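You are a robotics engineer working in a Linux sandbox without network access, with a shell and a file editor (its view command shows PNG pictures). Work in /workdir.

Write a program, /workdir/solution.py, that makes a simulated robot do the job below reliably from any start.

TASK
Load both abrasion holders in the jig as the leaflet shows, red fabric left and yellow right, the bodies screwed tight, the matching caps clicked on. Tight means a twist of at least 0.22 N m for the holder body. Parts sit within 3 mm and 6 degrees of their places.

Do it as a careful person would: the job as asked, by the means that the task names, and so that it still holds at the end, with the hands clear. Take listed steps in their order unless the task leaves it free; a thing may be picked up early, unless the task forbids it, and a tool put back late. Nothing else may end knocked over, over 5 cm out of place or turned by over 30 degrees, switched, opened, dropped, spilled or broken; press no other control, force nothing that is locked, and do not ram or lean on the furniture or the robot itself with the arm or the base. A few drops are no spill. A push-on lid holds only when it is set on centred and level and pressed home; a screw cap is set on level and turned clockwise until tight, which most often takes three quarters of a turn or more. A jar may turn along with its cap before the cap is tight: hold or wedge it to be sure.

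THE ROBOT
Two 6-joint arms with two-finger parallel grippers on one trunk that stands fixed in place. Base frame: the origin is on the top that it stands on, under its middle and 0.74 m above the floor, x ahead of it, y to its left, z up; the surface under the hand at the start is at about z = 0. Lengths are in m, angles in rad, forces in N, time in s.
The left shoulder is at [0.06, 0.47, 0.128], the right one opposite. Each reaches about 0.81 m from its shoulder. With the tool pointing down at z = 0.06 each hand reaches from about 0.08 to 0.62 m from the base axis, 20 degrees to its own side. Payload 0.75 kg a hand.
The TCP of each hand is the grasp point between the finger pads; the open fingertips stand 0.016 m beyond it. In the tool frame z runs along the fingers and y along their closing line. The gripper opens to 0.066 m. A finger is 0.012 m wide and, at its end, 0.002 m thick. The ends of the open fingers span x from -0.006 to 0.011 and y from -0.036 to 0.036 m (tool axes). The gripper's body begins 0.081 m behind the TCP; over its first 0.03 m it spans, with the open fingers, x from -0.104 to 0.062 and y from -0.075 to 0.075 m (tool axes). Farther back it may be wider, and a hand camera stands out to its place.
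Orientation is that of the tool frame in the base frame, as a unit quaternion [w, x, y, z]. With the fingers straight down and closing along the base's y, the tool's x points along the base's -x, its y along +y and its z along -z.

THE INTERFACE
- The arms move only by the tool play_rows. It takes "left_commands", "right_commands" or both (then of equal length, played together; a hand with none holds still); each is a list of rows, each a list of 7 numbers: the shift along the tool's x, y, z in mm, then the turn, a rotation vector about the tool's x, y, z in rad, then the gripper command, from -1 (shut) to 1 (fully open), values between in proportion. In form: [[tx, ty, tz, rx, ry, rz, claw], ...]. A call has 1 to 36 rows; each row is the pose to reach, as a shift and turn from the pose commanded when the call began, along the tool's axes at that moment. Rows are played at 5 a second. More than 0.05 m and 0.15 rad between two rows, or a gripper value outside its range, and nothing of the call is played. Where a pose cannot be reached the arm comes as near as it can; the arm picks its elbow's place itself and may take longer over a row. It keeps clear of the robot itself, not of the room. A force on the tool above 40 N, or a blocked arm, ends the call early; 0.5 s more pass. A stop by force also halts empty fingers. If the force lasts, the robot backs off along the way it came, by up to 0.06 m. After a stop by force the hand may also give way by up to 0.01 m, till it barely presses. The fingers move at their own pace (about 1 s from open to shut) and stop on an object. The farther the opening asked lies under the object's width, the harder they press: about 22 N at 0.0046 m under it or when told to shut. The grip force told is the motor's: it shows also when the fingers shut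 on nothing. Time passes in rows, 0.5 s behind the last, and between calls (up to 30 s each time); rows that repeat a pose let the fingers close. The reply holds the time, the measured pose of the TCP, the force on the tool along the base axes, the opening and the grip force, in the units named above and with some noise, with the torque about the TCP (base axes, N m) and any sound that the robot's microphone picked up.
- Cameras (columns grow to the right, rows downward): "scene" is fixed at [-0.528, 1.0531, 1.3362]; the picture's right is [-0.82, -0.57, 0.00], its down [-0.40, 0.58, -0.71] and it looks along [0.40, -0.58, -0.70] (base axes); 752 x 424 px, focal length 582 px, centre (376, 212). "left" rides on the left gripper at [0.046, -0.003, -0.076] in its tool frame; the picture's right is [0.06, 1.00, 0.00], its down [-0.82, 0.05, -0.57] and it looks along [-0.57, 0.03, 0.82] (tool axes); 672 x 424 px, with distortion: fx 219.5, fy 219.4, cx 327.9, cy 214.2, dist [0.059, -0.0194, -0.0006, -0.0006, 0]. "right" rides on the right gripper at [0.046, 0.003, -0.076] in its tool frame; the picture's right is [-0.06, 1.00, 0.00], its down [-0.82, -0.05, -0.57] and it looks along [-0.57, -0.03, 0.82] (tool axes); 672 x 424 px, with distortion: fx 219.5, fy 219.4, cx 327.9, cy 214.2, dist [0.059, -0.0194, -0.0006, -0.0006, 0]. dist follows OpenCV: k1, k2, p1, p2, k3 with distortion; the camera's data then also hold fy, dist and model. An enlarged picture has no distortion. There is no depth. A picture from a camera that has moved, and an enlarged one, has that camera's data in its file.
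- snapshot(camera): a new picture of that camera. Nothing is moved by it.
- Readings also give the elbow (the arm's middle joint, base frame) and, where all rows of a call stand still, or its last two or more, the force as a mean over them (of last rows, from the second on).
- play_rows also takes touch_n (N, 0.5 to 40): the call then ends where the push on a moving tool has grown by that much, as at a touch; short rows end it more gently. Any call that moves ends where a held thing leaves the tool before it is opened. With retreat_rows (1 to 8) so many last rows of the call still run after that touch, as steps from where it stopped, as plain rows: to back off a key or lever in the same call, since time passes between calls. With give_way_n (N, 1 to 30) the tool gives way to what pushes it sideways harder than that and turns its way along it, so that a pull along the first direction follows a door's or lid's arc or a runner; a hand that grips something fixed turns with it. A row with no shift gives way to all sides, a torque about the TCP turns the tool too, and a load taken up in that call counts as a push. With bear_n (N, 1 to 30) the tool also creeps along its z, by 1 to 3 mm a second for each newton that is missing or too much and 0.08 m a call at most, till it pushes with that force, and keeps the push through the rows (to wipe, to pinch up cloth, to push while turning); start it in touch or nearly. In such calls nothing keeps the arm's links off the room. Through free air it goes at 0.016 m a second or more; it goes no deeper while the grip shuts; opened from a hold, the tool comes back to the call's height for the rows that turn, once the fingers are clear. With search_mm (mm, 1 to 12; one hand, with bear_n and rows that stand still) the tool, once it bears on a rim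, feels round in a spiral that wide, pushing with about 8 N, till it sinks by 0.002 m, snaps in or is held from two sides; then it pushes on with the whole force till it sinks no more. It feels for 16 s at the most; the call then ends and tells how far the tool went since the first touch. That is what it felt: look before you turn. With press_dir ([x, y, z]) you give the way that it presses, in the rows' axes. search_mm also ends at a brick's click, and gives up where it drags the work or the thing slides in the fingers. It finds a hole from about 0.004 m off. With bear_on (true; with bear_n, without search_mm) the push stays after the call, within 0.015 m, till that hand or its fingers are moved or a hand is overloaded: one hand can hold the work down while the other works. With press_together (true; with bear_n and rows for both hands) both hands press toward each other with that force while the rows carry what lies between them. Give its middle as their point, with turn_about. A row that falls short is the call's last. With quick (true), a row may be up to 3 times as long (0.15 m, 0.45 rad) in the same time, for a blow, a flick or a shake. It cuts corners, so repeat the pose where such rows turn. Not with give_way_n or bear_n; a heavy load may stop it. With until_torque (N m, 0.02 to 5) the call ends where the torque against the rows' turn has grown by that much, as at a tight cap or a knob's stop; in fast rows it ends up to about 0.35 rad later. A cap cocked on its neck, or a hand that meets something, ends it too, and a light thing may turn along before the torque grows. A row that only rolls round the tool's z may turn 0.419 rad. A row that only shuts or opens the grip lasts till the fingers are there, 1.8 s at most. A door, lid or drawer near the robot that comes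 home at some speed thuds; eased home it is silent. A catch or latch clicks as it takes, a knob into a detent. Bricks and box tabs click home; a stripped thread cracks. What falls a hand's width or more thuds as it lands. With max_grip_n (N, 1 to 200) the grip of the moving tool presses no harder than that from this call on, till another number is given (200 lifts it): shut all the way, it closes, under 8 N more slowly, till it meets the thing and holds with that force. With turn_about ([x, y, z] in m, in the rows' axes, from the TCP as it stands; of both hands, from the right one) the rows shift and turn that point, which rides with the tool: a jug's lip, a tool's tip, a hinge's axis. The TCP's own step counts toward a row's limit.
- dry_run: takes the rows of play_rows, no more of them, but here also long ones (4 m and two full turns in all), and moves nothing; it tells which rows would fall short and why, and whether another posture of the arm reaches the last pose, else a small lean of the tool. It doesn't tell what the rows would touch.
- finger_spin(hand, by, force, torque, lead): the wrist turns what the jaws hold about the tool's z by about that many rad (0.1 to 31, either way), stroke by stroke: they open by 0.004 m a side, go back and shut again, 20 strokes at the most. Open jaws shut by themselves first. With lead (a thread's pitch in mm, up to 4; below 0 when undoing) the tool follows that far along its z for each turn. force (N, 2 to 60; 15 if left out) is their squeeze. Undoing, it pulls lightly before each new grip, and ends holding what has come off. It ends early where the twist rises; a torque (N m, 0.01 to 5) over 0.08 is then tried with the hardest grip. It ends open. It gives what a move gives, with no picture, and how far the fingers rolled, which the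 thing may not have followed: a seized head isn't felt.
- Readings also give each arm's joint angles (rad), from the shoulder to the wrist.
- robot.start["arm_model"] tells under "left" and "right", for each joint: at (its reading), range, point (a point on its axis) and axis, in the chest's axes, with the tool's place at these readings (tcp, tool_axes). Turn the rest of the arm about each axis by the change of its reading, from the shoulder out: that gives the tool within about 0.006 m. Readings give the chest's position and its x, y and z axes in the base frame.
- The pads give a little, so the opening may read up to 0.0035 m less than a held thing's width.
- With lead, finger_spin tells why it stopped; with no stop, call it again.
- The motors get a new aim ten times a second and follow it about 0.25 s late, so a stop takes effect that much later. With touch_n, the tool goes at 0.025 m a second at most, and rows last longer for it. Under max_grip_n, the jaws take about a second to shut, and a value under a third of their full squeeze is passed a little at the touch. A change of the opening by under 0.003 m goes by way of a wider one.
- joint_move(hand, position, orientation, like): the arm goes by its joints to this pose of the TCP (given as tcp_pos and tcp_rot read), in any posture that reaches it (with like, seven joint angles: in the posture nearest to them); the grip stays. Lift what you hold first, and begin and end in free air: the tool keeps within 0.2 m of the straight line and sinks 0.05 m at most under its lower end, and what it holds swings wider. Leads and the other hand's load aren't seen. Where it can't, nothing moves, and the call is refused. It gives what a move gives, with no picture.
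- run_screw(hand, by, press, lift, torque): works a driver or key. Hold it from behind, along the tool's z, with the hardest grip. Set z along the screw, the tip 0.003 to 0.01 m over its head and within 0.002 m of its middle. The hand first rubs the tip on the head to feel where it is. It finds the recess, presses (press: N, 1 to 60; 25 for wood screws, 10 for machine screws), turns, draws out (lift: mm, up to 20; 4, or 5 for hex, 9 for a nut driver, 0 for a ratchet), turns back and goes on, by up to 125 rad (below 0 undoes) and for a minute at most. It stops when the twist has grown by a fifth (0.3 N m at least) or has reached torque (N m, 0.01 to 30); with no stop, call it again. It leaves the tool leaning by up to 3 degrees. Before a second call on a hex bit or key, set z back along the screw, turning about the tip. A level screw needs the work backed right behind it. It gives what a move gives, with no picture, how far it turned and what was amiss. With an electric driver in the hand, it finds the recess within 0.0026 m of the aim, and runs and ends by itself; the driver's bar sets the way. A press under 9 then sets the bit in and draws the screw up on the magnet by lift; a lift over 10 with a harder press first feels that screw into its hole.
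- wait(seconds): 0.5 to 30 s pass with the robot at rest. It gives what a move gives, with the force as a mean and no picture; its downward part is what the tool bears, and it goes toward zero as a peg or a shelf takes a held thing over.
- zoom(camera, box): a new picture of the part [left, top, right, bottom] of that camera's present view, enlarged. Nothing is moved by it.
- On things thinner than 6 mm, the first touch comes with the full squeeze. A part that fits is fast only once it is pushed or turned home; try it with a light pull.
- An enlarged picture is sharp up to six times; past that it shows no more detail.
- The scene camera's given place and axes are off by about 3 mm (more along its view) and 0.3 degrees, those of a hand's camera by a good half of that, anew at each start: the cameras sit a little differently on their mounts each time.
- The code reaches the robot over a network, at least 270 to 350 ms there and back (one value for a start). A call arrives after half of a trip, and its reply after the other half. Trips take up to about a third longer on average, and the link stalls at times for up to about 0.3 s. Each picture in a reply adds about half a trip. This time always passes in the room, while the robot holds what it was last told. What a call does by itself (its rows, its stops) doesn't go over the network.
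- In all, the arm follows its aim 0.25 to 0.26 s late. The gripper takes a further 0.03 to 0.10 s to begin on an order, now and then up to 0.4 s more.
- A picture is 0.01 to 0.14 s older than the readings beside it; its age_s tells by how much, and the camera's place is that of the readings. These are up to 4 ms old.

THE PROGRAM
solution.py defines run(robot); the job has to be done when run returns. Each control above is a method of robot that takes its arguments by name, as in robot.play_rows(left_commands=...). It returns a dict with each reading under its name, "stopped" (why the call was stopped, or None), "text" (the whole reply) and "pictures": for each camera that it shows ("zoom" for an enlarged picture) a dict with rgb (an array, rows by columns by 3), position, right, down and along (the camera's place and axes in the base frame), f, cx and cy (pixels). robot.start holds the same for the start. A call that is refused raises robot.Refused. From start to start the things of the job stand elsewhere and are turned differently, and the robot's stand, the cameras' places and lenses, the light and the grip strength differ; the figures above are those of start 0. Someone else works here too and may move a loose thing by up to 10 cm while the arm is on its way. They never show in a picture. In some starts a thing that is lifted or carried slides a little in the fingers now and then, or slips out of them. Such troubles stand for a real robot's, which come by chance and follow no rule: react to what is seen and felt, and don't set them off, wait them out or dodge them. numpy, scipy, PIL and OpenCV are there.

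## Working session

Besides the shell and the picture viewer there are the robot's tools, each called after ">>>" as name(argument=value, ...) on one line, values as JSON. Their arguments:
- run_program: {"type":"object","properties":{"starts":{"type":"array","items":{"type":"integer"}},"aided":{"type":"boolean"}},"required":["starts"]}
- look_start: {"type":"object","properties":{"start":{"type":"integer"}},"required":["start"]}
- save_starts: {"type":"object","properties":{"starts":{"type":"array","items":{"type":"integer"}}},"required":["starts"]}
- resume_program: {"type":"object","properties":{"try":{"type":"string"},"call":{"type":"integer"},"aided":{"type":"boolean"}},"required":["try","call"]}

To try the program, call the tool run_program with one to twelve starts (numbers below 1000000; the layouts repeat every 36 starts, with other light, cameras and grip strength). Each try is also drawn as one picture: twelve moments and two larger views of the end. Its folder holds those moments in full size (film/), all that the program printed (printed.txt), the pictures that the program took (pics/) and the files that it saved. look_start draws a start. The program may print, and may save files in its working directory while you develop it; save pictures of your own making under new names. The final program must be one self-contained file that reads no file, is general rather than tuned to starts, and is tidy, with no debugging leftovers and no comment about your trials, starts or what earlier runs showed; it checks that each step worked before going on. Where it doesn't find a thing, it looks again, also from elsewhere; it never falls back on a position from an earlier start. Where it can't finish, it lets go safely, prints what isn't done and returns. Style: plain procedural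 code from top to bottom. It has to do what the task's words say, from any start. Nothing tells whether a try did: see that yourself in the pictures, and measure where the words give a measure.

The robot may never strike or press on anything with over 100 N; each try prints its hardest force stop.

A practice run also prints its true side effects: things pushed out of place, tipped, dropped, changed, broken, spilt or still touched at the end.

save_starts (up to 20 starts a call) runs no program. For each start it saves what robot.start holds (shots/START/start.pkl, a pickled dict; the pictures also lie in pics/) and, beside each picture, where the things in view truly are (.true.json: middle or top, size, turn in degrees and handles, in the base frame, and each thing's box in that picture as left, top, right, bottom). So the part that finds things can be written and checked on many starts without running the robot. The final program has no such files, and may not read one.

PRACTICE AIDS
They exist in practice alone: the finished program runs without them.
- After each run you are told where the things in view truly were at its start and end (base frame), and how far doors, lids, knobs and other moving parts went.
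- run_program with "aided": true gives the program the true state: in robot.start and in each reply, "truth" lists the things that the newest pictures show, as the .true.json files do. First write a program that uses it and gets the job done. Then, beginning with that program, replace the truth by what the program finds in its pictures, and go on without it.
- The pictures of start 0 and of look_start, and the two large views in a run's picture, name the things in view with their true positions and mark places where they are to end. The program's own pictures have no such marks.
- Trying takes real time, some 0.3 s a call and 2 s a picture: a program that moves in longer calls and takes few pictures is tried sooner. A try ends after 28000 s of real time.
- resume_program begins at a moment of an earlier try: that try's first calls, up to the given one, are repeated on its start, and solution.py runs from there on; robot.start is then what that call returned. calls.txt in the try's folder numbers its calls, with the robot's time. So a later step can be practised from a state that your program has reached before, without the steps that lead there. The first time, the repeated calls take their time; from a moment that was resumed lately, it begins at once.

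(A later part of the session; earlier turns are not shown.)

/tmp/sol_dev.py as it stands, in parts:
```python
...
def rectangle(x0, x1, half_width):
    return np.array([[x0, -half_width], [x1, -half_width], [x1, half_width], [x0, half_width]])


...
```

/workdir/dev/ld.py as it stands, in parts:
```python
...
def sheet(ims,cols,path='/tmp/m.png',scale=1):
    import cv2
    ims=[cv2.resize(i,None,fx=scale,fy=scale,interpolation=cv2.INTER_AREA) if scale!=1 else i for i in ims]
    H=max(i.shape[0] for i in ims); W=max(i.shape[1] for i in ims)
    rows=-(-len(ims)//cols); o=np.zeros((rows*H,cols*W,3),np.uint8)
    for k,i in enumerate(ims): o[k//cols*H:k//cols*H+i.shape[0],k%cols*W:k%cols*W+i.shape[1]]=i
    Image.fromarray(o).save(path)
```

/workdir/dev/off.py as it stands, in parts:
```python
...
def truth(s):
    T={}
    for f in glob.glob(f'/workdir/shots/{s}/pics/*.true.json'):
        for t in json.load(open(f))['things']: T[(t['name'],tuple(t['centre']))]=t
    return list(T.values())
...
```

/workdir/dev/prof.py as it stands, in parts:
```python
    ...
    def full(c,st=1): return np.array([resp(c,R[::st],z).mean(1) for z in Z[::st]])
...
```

```bash
cd /workdir/dev; cat p2b.py p2c.py
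```

```text
# ---------------------------------------------------------------- the parts in pictures

# Half section of each kind of part as (radius, height) in millimetres. The nut's base is a hexagon.
SECTIONS = {kind: np.array(corners) / 1000 for kind, corners in {
    "nut": [(14.1, 0), (25, 0), (25, 7.5), (21.8, 7.5), (21.8, 13.4), (20.6, 14), (19.5, 12.9), (19.5, 2.5), (14.1, 2.5)],
    "fabric": [(0, 0), (19, 0), (19, 2), (0, 2)],
    "foam": [(0, 0), (19, 0), (19, 4), (0, 4)],
    "insert": [(0, 0.4), (19, 0.4), (19, 5.2), (18.2, 6), (6, 6), (6, 16.6), (4.5, 18.2), (0, 18.2)],
    "body": [(5.3, 0.5), (25.9, 0.5), (25.9, 16.2), (11, 16.7), (11, 40.8), (6.5, 41), (5.3, 39.8)],
    "spindle": [(0, 0), (5, 0), (5, 50), (9, 50), (9, 53.3), (5, 53.5), (5, 90.7), (3.7, 92), (0, 92)],
    "weight": [(5.4, 0.3), (26, 0.3), (26, 23), (25, 24), (6.3, 24), (5.4, 23)],
    "cap": [(0, 0), (9, 0), (9, 14.6), (7.5, 16), (0, 16)],
}.items()}
RASTERS = {kind: cv2.erode(cv2.fillPoly(np.zeros((960, 280), np.float32), [np.int32(section * 1e4 + [0, 5])], 1),
                           np.ones((5, 5))) for kind, section in SECTIONS.items()}


def radius(kind):
    return 0.029 if kind == "nut" else SECTIONS[kind][:, 0].max()


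def height(kind):
    return SECTIONS[kind][:, 1].max()


def placed(kind, p, R=np.eye(3)):
    """A part with the middle of its foot at p."""
    return SimpleNamespace(kind=kind, p=np.array(p, float), R=R)


def is_inside(solid, points):
    local = (points - solid.p) @ solid.R
    r = np.hypot(local[..., 0], local[..., 1])
    if solid.kind == "nut":
        flats = np.abs(local[..., :2] @ np.array([[1, 0.5, -0.5], [0, 0.866, 0.866]])).max(-1)
        r = np.where(r > 0.023, np.maximum(flats, 0.023), r)
    return sample(RASTERS[solid.kind], np.stack([r * 1e4 + 0.5, local[..., 2] * 1e4 + 5.5], -1)) > 0.5


def is_hidden(points, eye, solids):
    rays = points[:, None] + unit(eye - points)[:, None] * (0.0006 + 0.11 * np.linspace(0, 1, 90) ** 1.7)[:, None]
    return np.any([is_inside(solid, rays).any(1) for solid in solids], 0)


def part_edges(part, eye, others=()):
    """The edges of a part that show from eye: points and tangents in the part's own frame."""
    section, local = SECTIONS[part.kind], (eye - part.p) @ part.R
    points, tangents = [], []

    def add_line(a, b):
        count = max(2, int(np.linalg.norm(b - a) / 0.002))
        points.append(a + (b - a) * ((np.arange(count) + 0.8) / (count + 0.6))[:, None])
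        tangents.append(np.tile(unit(b - a), (count, 1)))

    for (r, z), (next_r, next_z) in zip(section, np.roll(section, -1, 0)):
        if part.kind == "nut" and r == 0.025:
            corners = np.c_[hexagon(r), np.full(6, z)]
            for a, b in zip(corners, np.roll(corners, -1, 0)):
                add_line(a, b)
        elif r > 0:
            angles = np.linspace(0, 2 * np.pi, max(20, int(r * 2200)), endpoint=False)
            points.append(np.c_[r * np.cos(angles), r * np.sin(angles), np.full_like(angles, z)])
            tangents.append(np.c_[-np.sin(angles), np.cos(angles), 0 * angles])
            if next_r == r and next_z > z + 0.005 and np.hypot(*local[:2]) > r:
                for sign in (1, -1):
                    angle = np.arctan2(local[1], local[0]) + sign * np.arccos(r / np.hypot(*local[:2]))
                    add_line(*np.array([[r * np.cos(angle), r * np.sin(angle), level] for level in (z, next_z)]))
    points, tangents = np.concatenate(points), np.concatenate(tangents)
    shown = ~is_hidden(part.p + points @ part.R.T, eye, [part, *others])
    return points[shown], tangents[shown]


def prepare(view):
    """Add to a view what the fits need: its tones, what the fingers hide, and its colours against the mat's."""
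    if hasattr(view, "tones"):
        return
    view.tones = cv2.GaussianBlur(np.log(view.rgb + 15), (0, 0), 0.7)
    view.hidden = finger_mask(view)
    light = view.tones[..., 1]
    red, blue = view.tones[..., 0] - light, view.tones[..., 2] - light
    mat = (view.hidden == 0) & (red < -0.09) & (blue < -0.01)
    if mat.sum() < 500:
        mat = view.hidden == 0
    light, red, blue = (channel - np.median(channel[mat][::7]) for channel in (light, red, blue))

    def ramp(values, zero, one):
        return np.clip((values - zero) / (one - zero), 0, 1)

    grey = ramp(red, 0.06, 0.13) * ramp(red, 0.5, 0.4) * ramp(blue, -0.18, -0.08) * ramp(blue, 0.4, 0.3)
    view.colours = {"red": ramp(red, 0.45, 0.7),
                    "yellow": ramp(blue, -0.08, -0.2) * ramp(red, 0.04, 0.12) * ramp(red, 0.75, 0.6),
                    "pale": grey * ramp(light, -0.5, -0.25),
                    "black": np.maximum(grey * ramp(light, 0.5, 0.0), ramp(light, -0.4, -0.7) * ramp(red, 0.5, 0.4))}


def free_edges(view, part, others, floor):
    """The part's edges that show in the view: points in the part's frame, and tangents in the world."""
    points, tangents = part_edges(part, view.p, others)
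    world = part.p + points @ part.R.T
    pixels = project(view, world)
    free = in_picture(view, pixels) & (world[:, 2] > floor)
    if free.any():
        free &= sample(view.hidden, pixels[None])[0] < 0.1
    if free.sum() < 15:
        raise Trouble("a part is out of sight")
    return points[free], tangents[free] @ part.R.T


def support(view, part, others=(), floor=-1.0):
    """How well the picture bears out a part at this pose, from 0 to 1."""
    prepare(view)
    try:
        points, tangents = free_edges(view, part, others, floor)
    except Trouble:
        return 0.0
    offsets, steps = edge_profiles(view, view.tones, part.p + points @ part.R.T, tangents, tangents, 2)[2:]
    strength = np.linalg.norm(steps, axis=2)
    on_edge = strength[:, np.abs(offsets) < 0.6].max(1)
    return np.mean(np.minimum(on_edge / 0.25, 1) * (on_edge / (strength.max(1) + 1e-6)) ** 2)


def fit_part(view, part, spread, search, others=(), axes=np.eye(3), pivot=None, floor=-1.0):
    """Fit a part's edges to the picture, starting from its pose. The result also holds its support.

    spread is how far it may have shifted along, and turned about, the columns of axes; the first two
    shifts are searched as far as search. What lies under the level floor is taken to be hidden.
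    """
    prepare(view)
    pivot = part.p if pivot is None else pivot
    spread = np.maximum(spread, 1e-6)

    def moved(x):
        R = turn(axes @ x[3:])
        return placed(part.kind, pivot + R @ (part.p - pivot) + axes @ x[:3], R @ part.R)

    def profiles(x, width):
        start = moved(x)
        points, tangents = free_edges(view, start, others, floor)
        pixels, across, offsets, steps = edge_profiles(view, view.tones, start.p + points @ start.R.T,
                                                       tangents, tangents, width)

        def shifts(x):
            at = moved(x)
            return ((project(view, at.p + points @ at.R.T) - pixels) * across).sum(1)

        return offsets, np.linalg.norm(steps, axis=2), shifts

    x = np.zeros(6)
    scale = view.focus[0] / max((part.p - view.p) @ view.R[:, 2], 0.05)
    try:
        for reach in (search, search / 3):
            offsets, strength, shifts = profiles(x, int(np.clip(1.8 * reach * scale, 3, 90)))
            slope = np.stack([shifts(x + 1e-4 * np.eye(6)[i]) / 1e-4 for i in (0, 1)])
            strength = cv2.GaussianBlur(np.minimum(strength, 0.35), (0, 1), max(0.5, reach * scale / 7))
            grid = np.stack(np.meshgrid(*[np.linspace(-reach, reach, 29)] * 2), -1).reshape(-1, 2)
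            columns = np.clip(np.rint((grid @ slope - offsets[0]) * 2).astype(int), 0, len(offsets) - 1)
            scores = strength[np.arange(len(strength)), columns].mean(1)
            x[:2] += grid[(scores * (1 - 0.02 * (((x[:2] + grid) / spread[:2]) ** 2).sum(1))).argmax()]
        for width in (0.0009, 0.0006, 0.0004):
            width = max(1.5, np.round(width * scale * 2) / 2)
            offsets, strength, shifts = profiles(x, width)
            offset, peak = peaks(offsets, strength, np.exp(-(offsets[1:-1] / width) ** 2))
            x = robust_fit(lambda x: (shifts(x) - offset)[peak > 0.07], spread, x, width / 3, 2)[0]
    except Trouble:
        x = np.zeros(6)
    fitted = moved(x)
    fitted.support = support(view, fitted, others, floor)
    fitted.x = x  #dbg
    return fitted


# ---------------------------------------------------------------- finding things

TABLE = (-0.08, 0.62, -0.6, 0.6)    # the part of the table that is searched: x from, to, y from, to
RACK = 0.10                         # the rack behind the middle of the jig
PEDESTALS = (0.165, 0.095, -0.095, -0.165)
SOCKETS = (0.026, -0.026)
LEAFLET = np.array([0.21, 0.12, 0.27])      # half its width, how far its top leans back, its height
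# What each thing looks like from above: kind, colour, level of its widest face, and the rings
# (from radius, to radius) that do and do not show that colour.
LOOKS = {
    "nut": ("nut", "yellow", 0.007, (0.016, 0.023), [(0, 0.007), (0.034, 0.04)]),
    "red fabric": ("fabric", "red", 0.002, (0, 0.016), [(0.023, 0.028)]),
    "yellow fabric": ("fabric", "yellow", 0.002, (0, 0.016), [(0.023, 0.028)]),
    "foam": ("foam", "pale", 0.004, (0, 0.016), [(0.023, 0.028)]),
    "insert": ("insert", "pale", 0.006, (0.007, 0.016), [(0.022, 0.026)]),
    "body": ("body", "black", 0.015, (0.013, 0.024), [(0.032, 0.038)]),
    "weight": ("weight", "pale", 0.024, (0.017, 0.024), [(0.03, 0.035)]),
    "red cap": ("cap", "red", 0.011, (0, 0.007), [(0.014, 0.018)]),
    "yellow cap": ("cap", "yellow", 0.011, (0, 0.007), [(0.014, 0.018)]),
}


def ring_kernel(ring, cell):
    steps = np.arange(-int(ring[1] / cell), int(ring[1] / cell) + 1) * cell
    distance = np.hypot(*np.meshgrid(steps, steps))
    kernel = ((distance >= ring[0]) & (distance <= ring[1])).astype(np.float32)
    return kernel / kernel.sum()


def leaflet_points(leaflet, across, up):
    """Points of the leaflet's face; across runs from -1 to 1 and up from 0 to 1."""
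    x, y, yaw = leaflet
    local = np.stack(np.broadcast_arrays(up * LEAFLET[1], across * LEAFLET[0], up * LEAFLET[2]), -1)
    return [x, y, 0] + local @ turn(UP * yaw).T


def find_leaflet(views, jig):
    """Middle and heading of the leaflet's foot: a long pale edge behind the rack. None if there is none."""
    area, cell = (jig[0] + RACK - 0.1, 0.8, -0.5, 0.5), 0.004
    pale = seen = 1e-6
    for view in views:
        prepare(view)
        pale = pale + ground_map(view, view.colours["pale"] * (1 - view.hidden), 0, area, cell)
        seen = seen + ground_map(view, 1 - view.hidden, 0, area, cell)
    pale = (pale / seen - 0.5) * (seen > 0.5)
    length = int(2 * LEAFLET[0] / cell)
    kernel = np.zeros((9, length + 12), np.float32)
    kernel[:4], kernel[5:, 6:-6], kernel[5:7, :4], kernel[5:7, -4:] = -1, 1, -4, -4
    best = (0.45, None)
    for yaw in np.arange(-0.45, 0.46, 0.015):
        spin = cv2.getRotationMatrix2D((pale.shape[1] / 2, pale.shape[0] / 2), np.degrees(yaw), 1)
        score = cv2.filter2D(cv2.warpAffine(pale, spin, pale.shape[::-1], flags=cv2.INTER_LINEAR | cv2.WARP_INVERSE_MAP),
                             -1, kernel / np.abs(kernel).sum() * 2)
        row, column = np.unravel_index(score.argmax(), score.shape)
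        if score[row, column] > best[0]:
            y, x = spin @ [column, row, 1] * cell
            best = (score[row, column], np.array([area[0] + x, area[2] + y, yaw]))
    note('   leaflet', best[0], best[1] * 1000 if best[1] is not None else None)  #dbg
    return best[1]


def open_mat(job, view):
    """Where the view is not hidden by the fingers, the leaflet or the parts that stand in the jig."""
    mask = 1 - view.hidden
    shapes = []
    if job.leaflet is not None:
        across, up = np.meshgrid(np.linspace(-1.02, 1.02, 12), np.linspace(0, 1.05, 8))
        shapes.append(leaflet_points(job.leaflet, across, up).reshape(-1, 3))
    for part in job.parts:
        if part.place in ("jig", "rack"):
            corners = hexagon(radius(part.kind))
            shapes.append(part.p + np.concatenate([np.c_[corners, np.full(6, z)] for z in (0, height(part.kind))]) @ part.R.T)
    for shape in shapes:
        local = (shape - view.p) @ view.R
        shape = shape[local[:, 2] > 0.3 * np.linalg.norm(local, axis=1)]
        if len(shape) > 2:
            cv2.fillConvexPoly(mask, cv2.convexHull(project(view, shape).astype(np.int32)), 0)
    return mask


def is_on_mat(job, p, r):
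    """Whether a thing of radius r can lie on the mat there."""
    x, y = p[:2] - job.jig[:2]
    gaps = [np.hypot(max(abs(x + 0.005) - 0.045, 0), max(abs(y) - 0.095, 0)),
            np.hypot(max(abs(x) - 0.011, 0), max(abs(y) - 0.118, 0)),
            np.hypot(max(abs(x - RACK) - 0.02, 0), max(abs(y) - 0.185, 0)),
            np.linalg.norm(p[:2] - trunk(job)) - 0.05]
    gaps += [np.linalg.norm(p[:2] - shoulder(hand)) - 0.095 for hand in job.hands]
    return min(gaps) > 0.6 * r


def sightings(job, view, names):
    """Things that look like one of these names and lie on the mat, each with a score."""
    prepare(view)
    mask, cell, found = open_mat(job, view), 0.002, []
    reach = 0.06 + 1.05 * view.p[2]
    area = (max(TABLE[0], view.p[0] - reach), min(TABLE[1], view.p[0] + reach),
            max(TABLE[2], view.p[1] - reach), min(TABLE[3], view.p[1] + reach))
    for name in names:
        kind, colour, level, inside, outsides = LOOKS[name]
        shown = ground_map(view, np.dstack([view.colours[colour] * mask, mask]), level, area, cell)
        score, free = cv2.filter2D(shown, -1, ring_kernel(inside, cell)).transpose(2, 0, 1)
        for ring in outsides:
            share, known = cv2.filter2D(shown, -1, ring_kernel(ring, cell)).transpose(2, 0, 1)
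            score = score - share - 0.5 * np.maximum(1 - known - 0.2, 0)
        score = cv2.GaussianBlur(score * (free > 0.85), (0, 0), 1.0)
        for _ in range(8):
            row, column = np.unravel_index(score.argmax(), score.shape)
            likeness, p = score[row, column], np.array([area[0] + row * cell, area[2] + column * cell, 0])
            if likeness < 0.4:
                break
            cv2.circle(score, (int(column), int(row)), 12, 0, -1)
            if is_on_mat(job, p, radius(kind)):
                seen = fit_standing(view, placed(kind, p), 0.005)
                seen.name, seen.score, seen.likeness = name, likeness + 1.5 * seen.support, likeness
                found.append(seen)
    return found


def fit_standing(view, part, search):
    """Fit a part that stands upright on a known level."""
    spread = np.array([0.01, 0.01, 0.001, 0, 0, 0.2 if part.kind == "nut" else 0])
    turns = np.arange(3) * np.pi / 9 if part.kind == "nut" else [0.0]
    return max((fit_part(view, placed(part.kind, part.p, turn(UP * yaw)), spread, search) for yaw in turns),
               key=lambda fitted: fitted.support)


def shoulder(hand):
    return (hand.points[1] + hand.calibration[8:11])[:2]


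def trunk(job):
    return np.mean([hand.calibration[8:10] for hand in job.hands], 0)
```

```bash
cd /workdir/dev; cat p3a.py e5.py e6.py e7.py e3.py
```

```text
# ---------------------------------------------------------------- keeping clear

def posts(job, without=()):
    """Everything that stands on the table as upright cylinders: rows of x, y, radius and top."""
    rows = [[0, 0, 0.06, 0.04], [-0.01, 0, 0.035, 0.6]]
    for hand in job.hands:
        rows += [[*hand.points[1][:2], 0.112, 0.02], [*hand.points[1][:2], 0.075, 0.09]]
    for y in np.linspace(-0.085, 0.085, 18):
        rows += [[*(job.jig[:2] + [x, y]), 0.01, 0.0123] for x in (-0.04, -0.017, 0.006, 0.03)]
    rows += [[*(job.jig[:2] + [0, y]), 0.014, 0.007] for y in (-0.106, 0.106)]
    rows += [[*(job.jig[:2] + [RACK, y]), 0.022, 0.005] for y in np.linspace(-0.17, 0.17, 30)]
    rows += [[*(job.jig[:2] + [RACK, y]), 0.012, 0.019] for y in PEDESTALS]
    rows += [[*(job.jig[:2] + [RACK, y]), 0.012, 0.026] for y in SOCKETS]
    for part in job.parts:
        if part.place != "hand" and not any(part is other for other in without):
            section = SECTIONS[part.kind]
            for r in np.unique(section[section[:, 0] > 0.004, 0]):
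                top = section[section[:, 0] >= r, 1].max()
                rows.append([*(part.p + part.R[:, 2] * top)[:2], radius(part.kind) if r == section[:, 0].max() else r,
                             part.p[2] + part.R[2, 2] * top + r * np.hypot(*part.R[:2, 2])])
    return np.concatenate([rows, job.leaflet])


def clearance(obstacles, p, yaw, opening, load=None):
    """Least distance of the downward gripper, and of its load (radius, depth under the TCP), from the posts."""
    x, y = ((obstacles[:, :2] - p[:2]) @ downward(yaw)[:2, :2]).T
    rise = obstacles[:, 3] - (p[2] - TIP)
    gaps = []
    for level, back, front, side in ((0, 0.002 + 0.45 * rise, 0.011 + 0.3 * rise, opening / 2 + 0.003 + 0.42 * rise),
                                     (0.085, 0.104, 0.065, 0.075)):
        if level == 0:
            back, front, side = np.clip(back, 0.002, 0.04), np.clip(front, 0.011, 0.04), np.clip(side, opening / 2, 0.075)
        aside = np.hypot(np.maximum(np.maximum(-back - x, x - front), 0), np.maximum(np.abs(y) - side, 0))
        gaps.append(np.maximum(aside - obstacles[:, 2], level - rise))
    if load is not None:
        gaps.append(np.maximum(np.hypot(x, y) - load[0] - obstacles[:, 2], p[2] - load[1] - obstacles[:, 3]))
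    return np.min(gaps)


def load_size(hand):
    if hand.load is None:
        return None
    return radius(hand.load.kind) + 0.005, max(hand.held.p[2], TIP)


def can_stand(hand, p, yaw, margin=0.0):
    return in_reach(hand, p, downward(yaw), margin) and abs(yaw) < 3.0 and abs(yaw - bearing(hand, p)) < 2.7


def plan_route(job, hand, p, yaw):
    """Waypoints (place, heading) over the obstacles to a place above p, as low as is safe."""
    start, R = aimed_pose(hand)
    obstacles = posts(job)
    hubs = [np.array([x, y * hand.side, 0]) for x, y in ((0.27, 0.25), (0.2, 0.15), (0.33, 0.38), (0.2, 0.3), (0.3, 0.1))]
    routes = [[]] + [[(hub, heading(R) + (yaw - heading(R)) * share)] for share in (0.5, 0, 1) for hub in hubs]
    best = (-1.0, None)
    for via in routes:
        corners = [(start, heading(R)), *via, (p, yaw)]
        stations = [(a + (b - a) * s, u + (v - u) * s) for (a, u), (b, v) in zip(corners, corners[1:])
                    for s in np.linspace(0, 1, int(np.linalg.norm((b - a)[:2]) / 0.015 + abs(v - u) / 0.15) + 2)]
        for level in np.arange(max(min(start[2], p[2]), 0.04), 0.27, 0.01):
            high = [(np.r_[at[:2], level], u) for at, u in stations]
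            if not all(can_stand(hand, at, u, -0.002) for at, u in high):
                break
            ends = np.array([min(np.linalg.norm((at - end)[:2]) for end in (start, p)) for at, _ in high])
            gaps = np.array([clearance(obstacles, at, u, hand.opening, load_size(hand)) for at, u in high])
            spare = (gaps - np.minimum(0.006 + 0.3 * ends, 0.02)).min()
            if spare > best[0]:
                best = (spare, [(np.r_[at[:2], level], u) for at, u in corners])
            if spare >= 0:
                return best[1]
    if best[0] < -0.008:
        raise Trouble("there is no free way")
    return best[1]


def travel(job, hand, p, yaw, rest=2):
    """Rise, cross over the obstacles and come down to p."""
    make_way(job, hand)
    route = plan_route(job, hand, p, yaw)
    if aimed_pose(hand)[0][2] > route[0][0][2]:
        route = route[1:]
    if p[2] > route[-1][0][2]:
        route = route[:-1]
    poses = [aimed_pose(hand)]
    for at, u in route + [(p, yaw)]:
        upright = np.linalg.norm((at - poses[-1][0])[:2]) < 0.002
        poses += line(*poses[-1], at, downward(u), 0.025 if upright or hand.load else 0.04) + [(at, downward(u))]
    aims = aims_for(hand, poses[1:])
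    if play(hand, commands_for(hand, aims + aims[-1:] * (rest - 1))):
        raise Trouble("the arm was stopped on its way")


def park(job, hand):
    hand.trim = np.zeros(3)
    job.working = hand
    travel(job, hand, np.array([0.27, 0.42 * hand.side, 0.17]), -0.3 * hand.side, rest=1)
    job.working = None


def make_way(job, hand):
    if job.working not in (None, hand):
        park(job, job.working)
    job.working = hand


# ---------------------------------------------------------------- gripping and setting down

RACK = 0.10                     # the rack behind the middle of the jig
PEDESTALS = (0.165, 0.095, -0.095, -0.165)
SOCKETS = (0.026, -0.026)
# How each kind is held: fingertips above its foot, width there, opening to go round it, place along the tool's x.
GRIPS = {kind: SimpleNamespace(tips=tips, width=width, opening=opening, x=x) for kind, (tips, width, opening, x) in {
    "nut": (0.0095, 0.0436, 0.06, 0.004),
    "fabric": (-0.0008, 0.038, 0.054, 0.0045),
    "foam": (0.0, 0.038, 0.054, 0.0045),
    "insert": (0.0095, 0.012, 0.028, 0.004),
    "body": (0.005, 0.052, 0.066, 0.002),
    "spindle": (0.068, 0.01, 0.026, 0.003),
    "weight": (0.008, 0.052, 0.066, 0.003),
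    "cap": (0.004, 0.018, 0.034, 0.004),
}.items()}


def grip_place(kind, foot, yaw):
    return foot + UP * (GRIPS[kind].tips + TIP) - downward(yaw)[:, 0] * GRIPS[kind].x


def in_tool(part, p, R):
    return placed(part.kind, (part.p - p) @ R, R.T @ part.R)


def load_pose(hand):
    p, R = pose(hand)
    return placed(hand.held.kind, p + R @ hand.held.p, R @ hand.held.R)


def lower(hand, p, R, step=0.008):
    """Come straight down to p, making up for what the arm falls short or drifts on the way."""
    stopped = move(hand, p, R, step, rest=2)
    note('   lower', (pose(hand)[0] - p) * 1000, np.array(hand.reply[hand.name + '_force']))  #dbg
    return stopped


def look_at_jig(job, hand):
    """A picture whose pose, and with it the arm's, is set right by the jig that it shows."""
    view = look(hand)
    seen = fit_jig(view, job.jig, (5, 3, 2, 2), np.array([0.002] * 3 + [0.005] * 3))
    if seen is not None:
        tip = view.tool[0] + view.tool[1][:, 2] * TIP
        change = seen.p + seen.R @ view.R.T @ (tip - view.p) - tip
        hand.trim = hand.trim + change
        view.p, view.tool = view.p + change, pose(hand)
        note('   trim', hand.trim * 1000)  #dbg
    return view


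def measure_load(hand, view):
    """Find how the part sits in the fingers."""
    p, R = pose(hand)
    spread = np.array([0.003, 0.003, 0.0003, 0.01, 0.08 if hand.held.kind == "nut" else 0, 0.04])
    seen = fit_part(view, load_pose(hand), spread, 0.004, axes=R[:, [0, 2, 1]], pivot=p + R[:, 2] * TIP)
    LOG[view.index].setdefault('fits', []).append(seen)  #dbg
    note('   held', view.index, seen.kind, seen.quality, seen.shown, getattr(seen, 'x', np.zeros(6)) * 1000)  #dbg
    if seen.quality > 0.4:
        hand.held = in_tool(seen, p, R)
    return seen.quality > 0.4


def pick(job, hand, part, yaw):
    grip = GRIPS[part.kind]
    R = downward(yaw)
    hand.trim, hand.opening = np.zeros(3), OPEN
    above = grip_place(part.kind, part.p, yaw)
    above[2] = part.p[2] + height(part.kind) + TIP + 0.014
    travel(job, hand, above, yaw)
    view = look_at_jig(job, hand) if part.place == "rack" else look(hand)
    seen = fit_part(view, part, np.array([0.01, 0.01, 0.001, 0, 0, 0.2 if part.kind == "nut" else 0]), 0.008,
                    floor=0.03 if part.kind == "spindle" else -1)
    LOG[view.index].setdefault('fits', []).append(seen)  #dbg
    note('   seen', view.index, part.name, seen.quality, seen.shown, (seen.p - part.p) * 1000)  #dbg
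    if part.kind != "spindle":
        part.p, part.R = seen.p, seen.R
    goal = grip_place(part.kind, part.p, yaw)
    hand.opening = grip.opening
    settle(hand, goal + UP * (0.006 if part.kind != "spindle" else 0.028), R, 0.0012, 0.001, 4)
    lower(hand, goal, R)
    set_opening(hand, 0.0)
    note('   gripped', part.name, hand.width * 1000, hand.reply[hand.name + '_grip_force'], (pose(hand)[0] - goal) * 1000)  #dbg
    hand.load, hand.held, part.place = part, in_tool(part, *pose(hand)), "hand"
    hand.held.p[1] = 0
    move(hand, goal + UP * (0.03 if part.kind == "spindle" else 0.02), R, 0.008, rest=2)
    measure_load(hand, look(hand))
    note('   lifted', hand.width * 1000, hand.held.p * 1000)  #dbg


def tool_for(hand, foot, yaw):
    """The tool's pose that stands the held part upright with its foot there."""
    R = downward(yaw)
    lean = np.cross(R @ hand.held.R[:, 2], UP)
    if np.linalg.norm(lean) > 0.02:
        R = turn(lean) @ R
    return foot - R @ hand.held.p, R


def nut_heading(hand, yaw):
    """The heading nearest to yaw at which the held nut's flats match the pocket's."""
    axes = downward(yaw) @ hand.held.R
    return yaw - wrap(np.arctan2(axes[1, 0], axes[0, 0]), np.pi / 3)


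def hover(job, hand, foot, yaw, across=0.0006):
    if hand.held.kind == "nut":
        yaw = nut_heading(hand, yaw)
    travel(job, hand, tool_for(hand, foot + UP * 0.012, yaw)[0], yaw)
    measure_load(hand, look_at_jig(job, hand))
    if hand.held.kind == "nut":
        yaw = nut_heading(hand, yaw)
    settle(hand, *tool_for(hand, foot, yaw), across)
    return yaw


def let_go(job, hand, place):
    part = hand.load
    at = load_pose(hand)
    part.p, part.R, part.place = at.p, at.R, place
    set_opening(hand, GRIPS[part.kind].opening)
    hand.load = None
    p, R = aimed_pose(hand)
    move(hand, np.r_[p[:2], at.p[2] + height(part.kind) + TIP + 0.02], R, 0.012, rest=2)
KIND={'ring nut':'nut','red fabric disc':'fabric','yellow fabric disc':'fabric','foam disc':'foam','steel insert':'insert','holder body':'body','spindle':'spindle','loading weight':'weight','red marker cap':'cap','yellow marker cap':'cap'}
def setup(robot):
    job=SimpleNamespace(hands=[new_hand(robot,n) for n in('left','right')],parts=[],leaflet=np.zeros((0,4)),working=None)
    for t in robot.start['truth']:
        k=KIND[t['name']]; q=placed(k,[*t['centre'][:2],t['foot_top_z'][0]],turn(UP*np.radians(t['yaw']-30))); q.name=t['name']; q.place='rack' if k in('fabric','foam','spindle') else 'mat'; job.parts.append(q)
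    job.jig=np.mean([q.p for q in job.parts if q.kind=='spindle'],0)*[1,1,0]-[.1,0,0]
    for h in job.hands: park(job,h)
    for h in job.hands:
        s=h.side; make_way(job,h)
        for k,(x,y,z,yaw) in enumerate(((0,0.09,0.15,0),(0,0.07,0.07,0),(0,0.05,0.07,-1.4),(-0.02,0.14,0.12,-1.3),(0.0,0.12,0.22,0.3))):
            move(h,job.jig+[x,y*s,z],downward(yaw*s),0.04,rest=2); v=look(h)
            if k==0:
                calibrate_mount(h,v); v.p,v.R=camera_pose(h,v.q)
            f=rough_jig_fit(v,job.jig) if k<2 else fit_jig(v,job.jig,(8,5,3,2),np.array([.01]*3+[.03]*3))
            if f: h.views.append(f); recalibrate(h)
    return job
def nearest(job,kind,x,y): return min((q for q in job.parts if q.kind==kind),key=lambda q:np.hypot(q.p[0]-x,q.p[1]-y))
def put(job,h,foot,entry,yaw,over=0.002,place='jig'):
    yaw=hover(job,h,np.r_[foot[:2],entry+0.003],yaw)
    measure_load(h,look_at_jig(job,h)); note('   at hover',(load_pose(h).p-foot)*1000)
    lower(h,*tool_for(h,foot-UP*over,yaw)); note('   down',(load_pose(h).p-foot)*1000)
    let_go(job,h,place); look_at_jig(job,h); LOG[-1]['after']=1
    note('   truth',[(t['name'],t['centre'],t['tilt'],t['yaw']) for t in getattr(h.robot,'truth',[]) if np.hypot(*(np.array(t['centre'][:2])-foot[:2]))<0.03])
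def zoom_on(h,v,c,r):
    u=project(v,c+np.array([[a,b,d] for a in(-r,r) for b in(-r,r) for d in(-r*.7,r*.7)]))
    m=u.mean(0); s=max(np.ptp(u[:,0])/672,np.ptp(u[:,1])/424,1/6.)
    box=[int(m[0]-336*s),int(m[1]-212*s),int(m[0]+336*s),int(m[1]+212*s)]
    box=[max(box[0],0),max(box[1],0),min(box[2],672),min(box[3],424)]
    return look(h,box)
def tr(h,P): note('   truth',[(t['name'][-7:],t['tilt'],t['centre'][:2],t['foot_top_z']) for t in getattr(h.robot,'truth',[]) if np.hypot(*(np.array(t['centre'][:2])-P[:2]))<0.03 and t['centre'][2]>.05])
def roll(h,by,step=0.14,**o):
    n=int(abs(by)/step)+1
    cmds=[h.command+np.r_[0,0,0,0,0,-by*(i+1)/n] for i in range(n)]
    h.aim=h.aim+np.r_[0,0,0,0,0,-by]
    s=play(h,cmds+cmds[-1:],**o)
    note('   roll',h.q[5],h.command[5],s,np.array(h.reply['left_torque']),np.array(h.reply['left_force']),pose(h)[0]*1000,h.width*1000)
    return s
def park(h): move(h, np.array([0.30,0.45*h.side,0.24]), downward(0), 0.04)
def run(robot):
    H=[new_hand(robot,n) for n in('left','right')]
    for h in H: park(h)
    jig=None
    try:
      for h in H:
        s=h.side
        if jig is None:
            move(h,np.array([0.27,0.1*s,0.22]),downward(0),0.04); v=look(h); jig=spot_jig(v); note('jig',jig*1000)
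        LOG.append(dict(kind='jig',jig=jig))
        for k,(x,y,z,yaw) in enumerate(((0,0.09,0.15,0),(0,0.07,0.07,0),(0,0.05,0.07,-1.4),(-0.02,0.14,0.12,-1.3),(0.0,0.12,0.22,0.3))):
            move(h,jig+[x,y*s,z],downward(yaw*s),0.04,rest=2); v=look(h)
            f=rough_jig_fit(v,jig) if k<2 else fit_jig(v,jig,(8,5,3,2),np.array([.01]*3+[.03]*3))
            if f: h.views.append(f); recalibrate(h)
        for w in (0.052,0.038,0.018,0.0):
            set_opening(h,w); look(h)
        LOG.append(dict(kind='survey'))
        for x in (0.14,0.30,0.45):
            move(h,np.array([x,0.26*s,0.27]),downward(0),0.04,rest=2); look(h)
        h.opening=OPEN
        park(h)
    finally: dump(robot)
```

```bash
cd /workdir/dev; cat off.py ld.py show.py t7.py e5run.py e6run.py e7run.py e8run.py; ls /workdir/runs /workdir/shots/0 /workdir/shots/0/pics; nproc
```

```text
"""offline helpers"""
import os; os.environ['OMP_NUM_THREADS']='1'; os.environ['OPENBLAS_NUM_THREADS']='1'
import sys,glob,json
from ld import *
import types
def lib(*files):
    m=types.ModuleType('sol'); src=''.join(open('/workdir/dev/'+f).read() for f in files); open('/tmp/sol_dev.py','w').write(src)
    exec(compile(src,'/tmp/sol_dev.py','exec'),m.__dict__); return m
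from types import SimpleNamespace as NS
def getview(e):
    v=NS(**e['view']); v.rgb=v.rgb.astype('f4'); v.index=-1; h=NS(**e['hand']); h.views=[]; return v,h
def truth(s):
    T={}
    for f in glob.glob(f'/workdir/shots/{s}/pics/*.true.json'):
        for t in json.load(open(f))['things']: T[(t['name'],tuple(t['centre']))]=t
    return list(T.values())
def overlay(S,v,parts,k=2,size=330,gamma=.6,others=()):
    import cv2
    im=(255*(v.rgb/255)**gamma).astype('u1'); im=cv2.resize(im,None,fx=k,fy=k,interpolation=cv2.INTER_CUBIC)
    for part,col in zip(parts,[(255,0,0),(0,255,255),(255,0,255),(0,0,255)]*5):
        P,_=S.part_edges(part,v.p,others); U=S.project(v,part.p+P@part.R.T)*k
        for q in U: cv2.circle(im,(int(q[0]),int(q[1])),1,col,-1)
    x,y=(S.project(v,parts[0].p+parts[0].R[:,2]*S.height(parts[0].kind)/2)*k).astype(int)
    if size is None: return im
    x=int(np.clip(x,size,im.shape[1]-size)); y=int(np.clip(y,size,max(size,im.shape[0]-size)))
    return im[y-size:y+size,x-size:x+size]
import pickle, numpy as np, glob
from PIL import Image
def load(d): return pickle.load(open(glob.glob(f'/workdir/runs/{d}/log.pkl')[0],'rb'))
def sheet(ims,cols,path='/tmp/m.png',scale=1):
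    import cv2
    ims=[cv2.resize(i,None,fx=scale,fy=scale,interpolation=cv2.INTER_AREA) if scale!=1 else i for i in ims]
    H=max(i.shape[0] for i in ims); W=max(i.shape[1] for i in ims)
    rows=-(-len(ims)//cols); o=np.zeros((rows*H,cols*W,3),np.uint8)
    for k,i in enumerate(ims): o[k//cols*H:k//cols*H+i.shape[0],k%cols*W:k%cols*W+i.shape[1]]=i
    Image.fromarray(o).save(path)
from off import *
import cv2
S=lib('p1.py','p2a.py','p2b.py')
L=load(sys.argv[1])['log']; ims=[]
sel=sys.argv[2:]
idx=[int(a) for a in sel if a.isdigit()] or [i for i,e in enumerate(L) if e['kind']=='pic' and ('fits' in e or 'after' in e)]
full='full' in sel
for i in idx:
    e=L[i]; v,h=getview(e); fits=e.get('fits',[])
    if 'pose' in e: v.p,v.R=e['pose']
    im=overlay(S,v,fits,k=2,size=None,gamma=.8) if fits else cv2.resize(v.rgb.astype('u1'),None,fx=2,fy=2)
    if not full: im=im[130:610,420:900]
    im=np.ascontiguousarray(im); cv2.putText(im,str(i),(5,25),0,.9,(255,255,0),2); ims.append(im)
sheet(ims,3 if full else 6,scale=.5 if full else .68 if len(ims)>6 else .68)
from off import *
import cv2,time
S=lib('p1.py','p2a.py','p2b.py','p2c.py')
N={'ring nut':'nut','steel insert':'insert','loading weight':'weight','holder body':'body','red marker cap':'red cap','yellow marker cap':'yellow cap'}
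ims=[]; good={}; bad=[]
for d in sorted(glob.glob('../runs/007_*')):
    s=int(d.split('start')[1]); L=load(os.path.basename(d))['log']; jig=[e for e in L if e['kind']=='jig'][0]['jig']; T=[t for t in truth(s) if t['name'] in N]
    V=[];H=[]
    for h in('left','right'):
        E=[e for e in L if e['kind']=='pic' and e['h']==h]
        H.append(getview(E[-1])[1])
        for e in E[-12:-7]+E[-3:]:
            v=getview(e)[0]; v.p,v.R=S.camera_pose(H[-1],v.q); v.tool=S.true_pose(H[-1],v.q); V.append(v)
    job=NS(jig=jig,hands=H,parts=[],leaflet=None); t0=time.time()
    job.leaflet=S.find_leaflet(V,jig); t1=time.time()
    off=np.mean([h.calibration[8:10] for h in H],0)
    for v in V:
        for f in S.sightings(job,v,list(N.values())):
            t=min(T,key=lambda t:np.linalg.norm(t['centre'][:2]+off-f.p[:2])); e=np.linalg.norm(t['centre'][:2]+off-f.p[:2])
            if e<.02 and N[t['name']]==f.name: good.setdefault(f.name,[]).append((f.likeness,f.support,e*1000))
            else: bad.append((s,f.name,N[t['name']] if e<.02 else f.p[:2].round(2).tolist(),round(float(f.likeness),2),round(float(f.support),2)))
    print(s,S.TEXT[-1],round(t1-t0,1),round(time.time()-t1,1))
    v=V[6]; im=v.rgb.copy(); im[S.open_mat(job,v)==0]*=[1,.6,.6]; ims.append(im.astype('u1'))
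for k,v in good.items(): print(k,len(v),np.percentile(v,[0,10,50,100],axis=0).T.round(2).tolist())
print(bad); sheet(ims,3)
def run(robot):
    robot=Counting(robot)
    try:
        job=setup(robot); checkpoint(job,'calibrated')
        L,Rr=job.hands; P=job.jig+[0,0.05,0]
        pick(job,Rr,nearest(job,'fabric',.364,-.125),1.57)
        put(job,Rr,np.array([0.15,-0.07,0.0]),0.002,1.0,0.0,'mat'); q=nearest(job,'fabric',.15,-.07); q.p[2]=0
        checkpoint(job,'relay')
        pick(job,L,nearest(job,'nut',.264,.15),-1.4)
        put(job,L,P+UP*.008,0.0123,-0.5); checkpoint(job,'nut')
        pick(job,L,q,0.0)
        put(job,L,P+UP*.0225,0.022,-0.5,0); checkpoint(job,'fabric')
        pick(job,L,nearest(job,'foam',.362,.125),-1.57)
        put(job,L,P+UP*.0225,0.022,-0.5,0); checkpoint(job,'foam')
        pick(job,Rr,nearest(job,'insert',.153,-.184),0.5)
        put(job,Rr,P+UP*.0165,0.022,0.5); checkpoint(job,'insert')
    finally: dump(robot)
def zoom_on(h,v,c,r):
    u=project(v,c+np.array([[a,b,d] for a in(-r,r) for b in(-r,r) for d in(-r*.7,r*.7)]))
    m=u.mean(0); s=max(np.ptp(u[:,0])/672,np.ptp(u[:,1])/424,1/6.)
    box=[int(m[0]-336*s),int(m[1]-212*s),int(m[0]+336*s),int(m[1]+212*s)]
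    box=[max(box[0],0),max(box[1],0),min(box[2],672),min(box[3],424)]
    return look(h,box)
def tr(h,P): note('   truth',[(t['name'],t['centre'],t['tilt'],t['yaw'],t['foot_top_z']) for t in getattr(h.robot,'truth',[]) if np.hypot(*(np.array(t['centre'][:2])-P[:2]))<0.03])
def run(robot):
    robot=Counting(robot)
    try:
        job=restore(robot,'/workdir/runs/009_start0/ck119.pkl')
        L,Rr=job.hands; P=job.jig+[0,0.05,0]
        q=nearest(job,'insert',*P[:2]); q.p=P+UP*.0162; q.R=np.eye(3)
        Rr.opening=OPEN
        travel(job,Rr,P+[-0.03,-0.08,0.065],1.2); v=look_at_jig(job,Rr); z=zoom_on(Rr,v,q.p+UP*.009,.022); LOG[-1].update(name='insert',tag='sidez',c=q.p)
        z=zoom_on(Rr,v,job.jig+[.1,.026,.08],.025); LOG[-1].update(name='spindle',tag='sidez',c=job.jig+[.1,.026,.005])
        pick(job,L,nearest(job,'body',.071,.253),-1.2)
        foot=P+UP*0.016
        yaw=hover(job,L,P+UP*0.038,-0.8); look_at_jig(job,L); LOG[-1]['after']=1
        settle(L,*tool_for(L,P+UP*0.026,yaw),0.0006)
        lower(L,*tool_for(L,foot,yaw)); note('   down',(load_pose(L).p-P)*1000)
        look(L); LOG[-1]['after']=1; tr(L,P)
        checkpoint(job,'body down')
        r=robot.finger_spin(hand='left',by=14,force=15,torque=0.3,lead=1.5); note(r['text'][:1500].split('truth')[0]); take_reading(L,r); note(pose(L)[0]*1000)
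        look(L); LOG[-1]['after']=1; tr(L,P)
        checkpoint(job,'spun')
    finally: dump(robot)
def roll(h,by,step=0.14,**o):
    n=int(abs(by)/step)+1
    cmds=[h.command+np.r_[0,0,0,0,0,-by*(i+1)/n] for i in range(n)]
    h.aim=h.aim+np.r_[0,0,0,0,0,-by]
    s=play(h,cmds+cmds[-1:],**o)
    note('   roll',h.q[5],h.command[5],s,np.array(h.reply['left_torque']),np.array(h.reply['left_force']),pose(h)[0]*1000,h.width*1000)
    return s
def run(robot):
    robot=Counting(robot)
    try:
        job=restore(robot,'/workdir/runs/011_start0/ck204.pkl')
        L,Rr=job.hands; P=job.jig+[0,0.05,0]
        note(L.q)
        set_opening(L,OPEN)
        done=False
        for stroke in range(3):
            roll(L,L.command[5]-2.6)
            p,R=aimed_pose(L); settle(L,P+UP*(0.027+TIP),downward(heading(R)),0.0006)
            set_opening(L,0)
            move(L,P+UP*(0.025+TIP),aimed_pose(L)[1],0.003)
            for k in range(6):
                if roll(L,0.85,until_torque=0.15): done=True; break
                look(L); note([(t['centre'],t['yaw'],t['tilt']) for t in robot.truth if t['name']=='holder body' and abs(t['centre'][0]-.262)<.02])
            if done: break
            set_opening(L,OPEN)
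        checkpoint(job,'snug')
        for k in range(7):
            roll(L,0.04,0.02); look(L); note([(t['centre'],t['yaw'],t['tilt']) for t in robot.truth if t['name'] in('holder body','ring nut') and abs(t['centre'][0]-.262)<.02])
    finally: dump(robot)
def run(robot):
    robot=Counting(robot)
    try:
        job=restore(robot,'/workdir/runs/012_start0/ck219.pkl')
        L,Rr=job.hands; P=job.jig+[0,0.05,0]
        for k in range(8):
            roll(L,0.025,0.02)
            if L.reply['left_torque'][2]>0.35: break
        q=L.load; let_go(job,L,'jig'); q.p=P+UP*.0165; q.R=np.eye(3)
        q=nearest(job,'spindle',.362,-.066)
        pick(job,Rr,q,1.0); v=look(Rr); z=zoom_on(Rr,v,load_pose(Rr).p+UP*.08,.02); LOG[-1].update(name='spindle',tag='heldz')
        z=zoom_on(Rr,v,load_pose(Rr).p+UP*.02,.03); LOG[-1].update(name='spindle',tag='heldz')
        checkpoint(job,'spindle held')
        put(job,Rr,P+UP*.0345,0.0575,1.0); tr(Rr,P); q.p=P+UP*.0345; q.R=np.eye(3)
        travel(job,Rr,P+[-0.03,-0.08,0.155],1.2); v=look_at_jig(job,Rr); z=zoom_on(Rr,v,q.p+UP*.075,.025); LOG[-1].update(name='spindle',tag='sidez',c=q.p)
        checkpoint(job,'spindle')
        q=nearest(job,'weight',.34,.306)
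        pick(job,L,q,-0.8); checkpoint(job,'weight held')
        put(job,L,P+UP*.0875,0.1265,-0.8); tr(L,P); q.p=P+UP*.0875; q.R=np.eye(3)
        checkpoint(job,'weight')
        q=nearest(job,'cap',.151,.18)
        pick(job,L,q,-0.8); checkpoint(job,'cap held')
        yaw=hover(job,L,P+UP*0.130,-0.8); look_at_jig(job,L); LOG[-1]['after']=1
        for z in (0.122,0.116,0.110,0.104,0.098,0.092):
            lower(L,*tool_for(L,P+UP*z,yaw)); note('   down',z,(load_pose(L).p-P)*1000); look(L); tr(L,P)
        let_go(job,L,'jig'); look_at_jig(job,L); LOG[-1]['after']=1; tr(L,P)
    finally: dump(robot)
/workdir/runs:
001_start0
003_start7
004_start7
005_start2
005_start7
006_start4
006_start7
007_start1
007_start11
007_start12
007_start17
007_start3
007_start8
008_start0
009_start0
010_start0
011_start0
012_start0
013_start0

/workdir/shots/0:
pics
start.pkl

/workdir/shots/0/pics:
000_left.json
000_left.png
000_left.true.json
000_right.json
000_right.png
000_right.true.json
000_scene.json
000_scene.png
000_scene.true.json
2
```

View /workdir/start0/pics/000_scene.png

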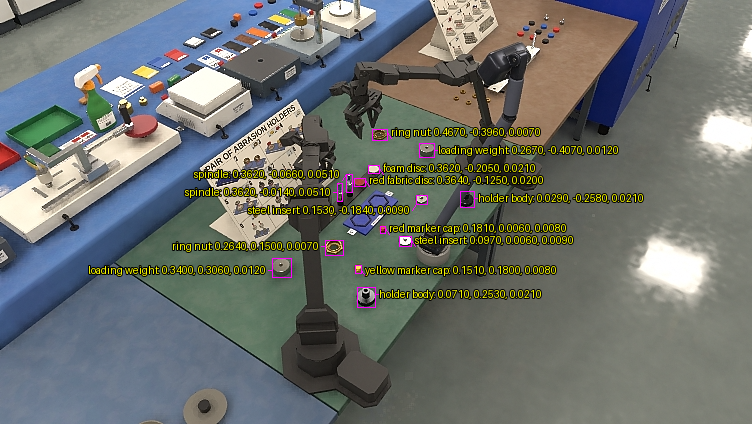

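```bash
cd /workdir/dev; cat > lay.py <<'E'
from off import *
import cv2
ims=[]
COL={'ring nut':(200,160,0),'steel insert':(200,200,200),'loading weight':(120,120,120),'holder body':(0,0,0),'red marker cap':(255,0,0),'yellow marker cap':(255,255,0),'spindle':(255,255,255),'foam disc':(255,200,255),'red fabric disc':(255,0,0),'yellow fabric disc':(255,255,0)}
k=330
def px(x,y): return int((0.6-y)*k),int((0.62-x)*k)
for s in range(20):
    T=truth(s); im=np.full((int(.72*k),int(1.2*k),3),(90,140,110),'u1')
    for y in(.47,-.47): cv2.circle(im,px(.06,y),int(.11*k),(60,60,60),-1); cv2.circle(im,px(.06,y),int(.585*k),(60,60,60),1)
    cv2.circle(im,px(0,0),int(.05*k),(60,60,60),-1)
    sp=[t['centre'] for t in T if t['name']=='spindle']
    if len(sp)==2:
        j=np.mean(sp,0)[:2]-[.1,0]; cv2.rectangle(im,px(j[0]-.05,j[1]-.095),px(j[0]+.04,j[1]+.095),(0,60,220),-1)
    for t in T:
        cv2.circle(im,px(*t['centre'][:2]),int(max(t['size'][:2])/2*k),COL[t['name']],-1)
        if t['tilt']>5: cv2.circle(im,px(*t['centre'][:2]),9,(0,255,255),1)
    cv2.putText(im,f'{s} n={len(T)}',(5,15),0,.5,(255,255,255),1); ims.append(np.pad(im,((1,1),(1,1),(0,0))))
sheet(ims,4)
print(truth(0)[0])
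for s in range(20):
    T=truth(s); sp=[t['centre'] for t in T if t['name']=='spindle']
    if len(sp)<2: print(s,'?'); continue
    m=np.mean(sp,0)
    print(s,[(t['name'][:3],((np.array(t['centre'])-m*[1,1,0])*1000).round().astype(int).tolist(),t['tilt']) for t in T if 'disc' in t['name'] and (t['tilt']>2 or abs(t['centre'][0]-m[0])>.004 or min(abs(abs(t['centre'][1]-m[1])-.095),abs(abs(t['centre'][1]-m[1])-.165))>.004)])
E
python lay.py
```

```text
{'name': 'ring nut', 'centre': [0.264, 0.15, 0.007], 'size': [0.058, 0.05, 0.014], 'yaw': 140.0, 'tilt': 0, 'foot_top_z': [0.0, 0.014], 'box': [345, -13, 402, 67]}
0 [('red', [2, -85, 20], 0)]
1 [('red', [2, -78, 16], 34), ('foa', [-1, -144, 15], 29)]
2 [('yel', [1, 105, 20], 0)]
3 [('red', [2, -72, 14], 26)]
4 [('red', [2, -101, 20], 0), ('foa', [4, 161, 21], 0)]
5 []
6 [('red', [0, -77, 16], 33), ('foa', [-3, -141, 15], 26)]
7 [('red', [1, -74, 15], 29), ('foa', [-4, 163, 21], 0), ('yel', [0, 87, 20], 0), ('foa', [2, -147, 17], 33)]
8 [('foa', [4, 173, 21], 0), ('yel', [-1, 105, 20], 0)]
9 [('foa', [-4, 155, 21], 0), ('yel', [-1, 99, 20], 0)]
10 [('red', [-2, -88, 20], 0)]
11 [('yel', [1, 81, 18], 42), ('foa', [-2, -154, 21], 0)]
12 [('red', [-1, -82, 18], 43), ('foa', [5, 171, 21], 0)]
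13 [('red', [2, -80, 17], 37), ('foa', [0, 150, 18], 39)]
14 [('foa', [-1, 141, 15], 27), ('yel', [1, 81, 18], 41)]
15 [('foa', [1, 149, 17], 37), ('foa', [0, -158, 21], 0)]
16 [('red', [0, -99, 20], 0), ('foa', [-2, 159, 21], 0)]
17 [('red', [3, -82, 18], 44), ('yel', [-3, 102, 20], 0), ('foa', [4, -167, 21], 0)]
18 [('foa', [1, 157, 21], 0)]
19 [('foa', [-2, 157, 21], 0)]
```

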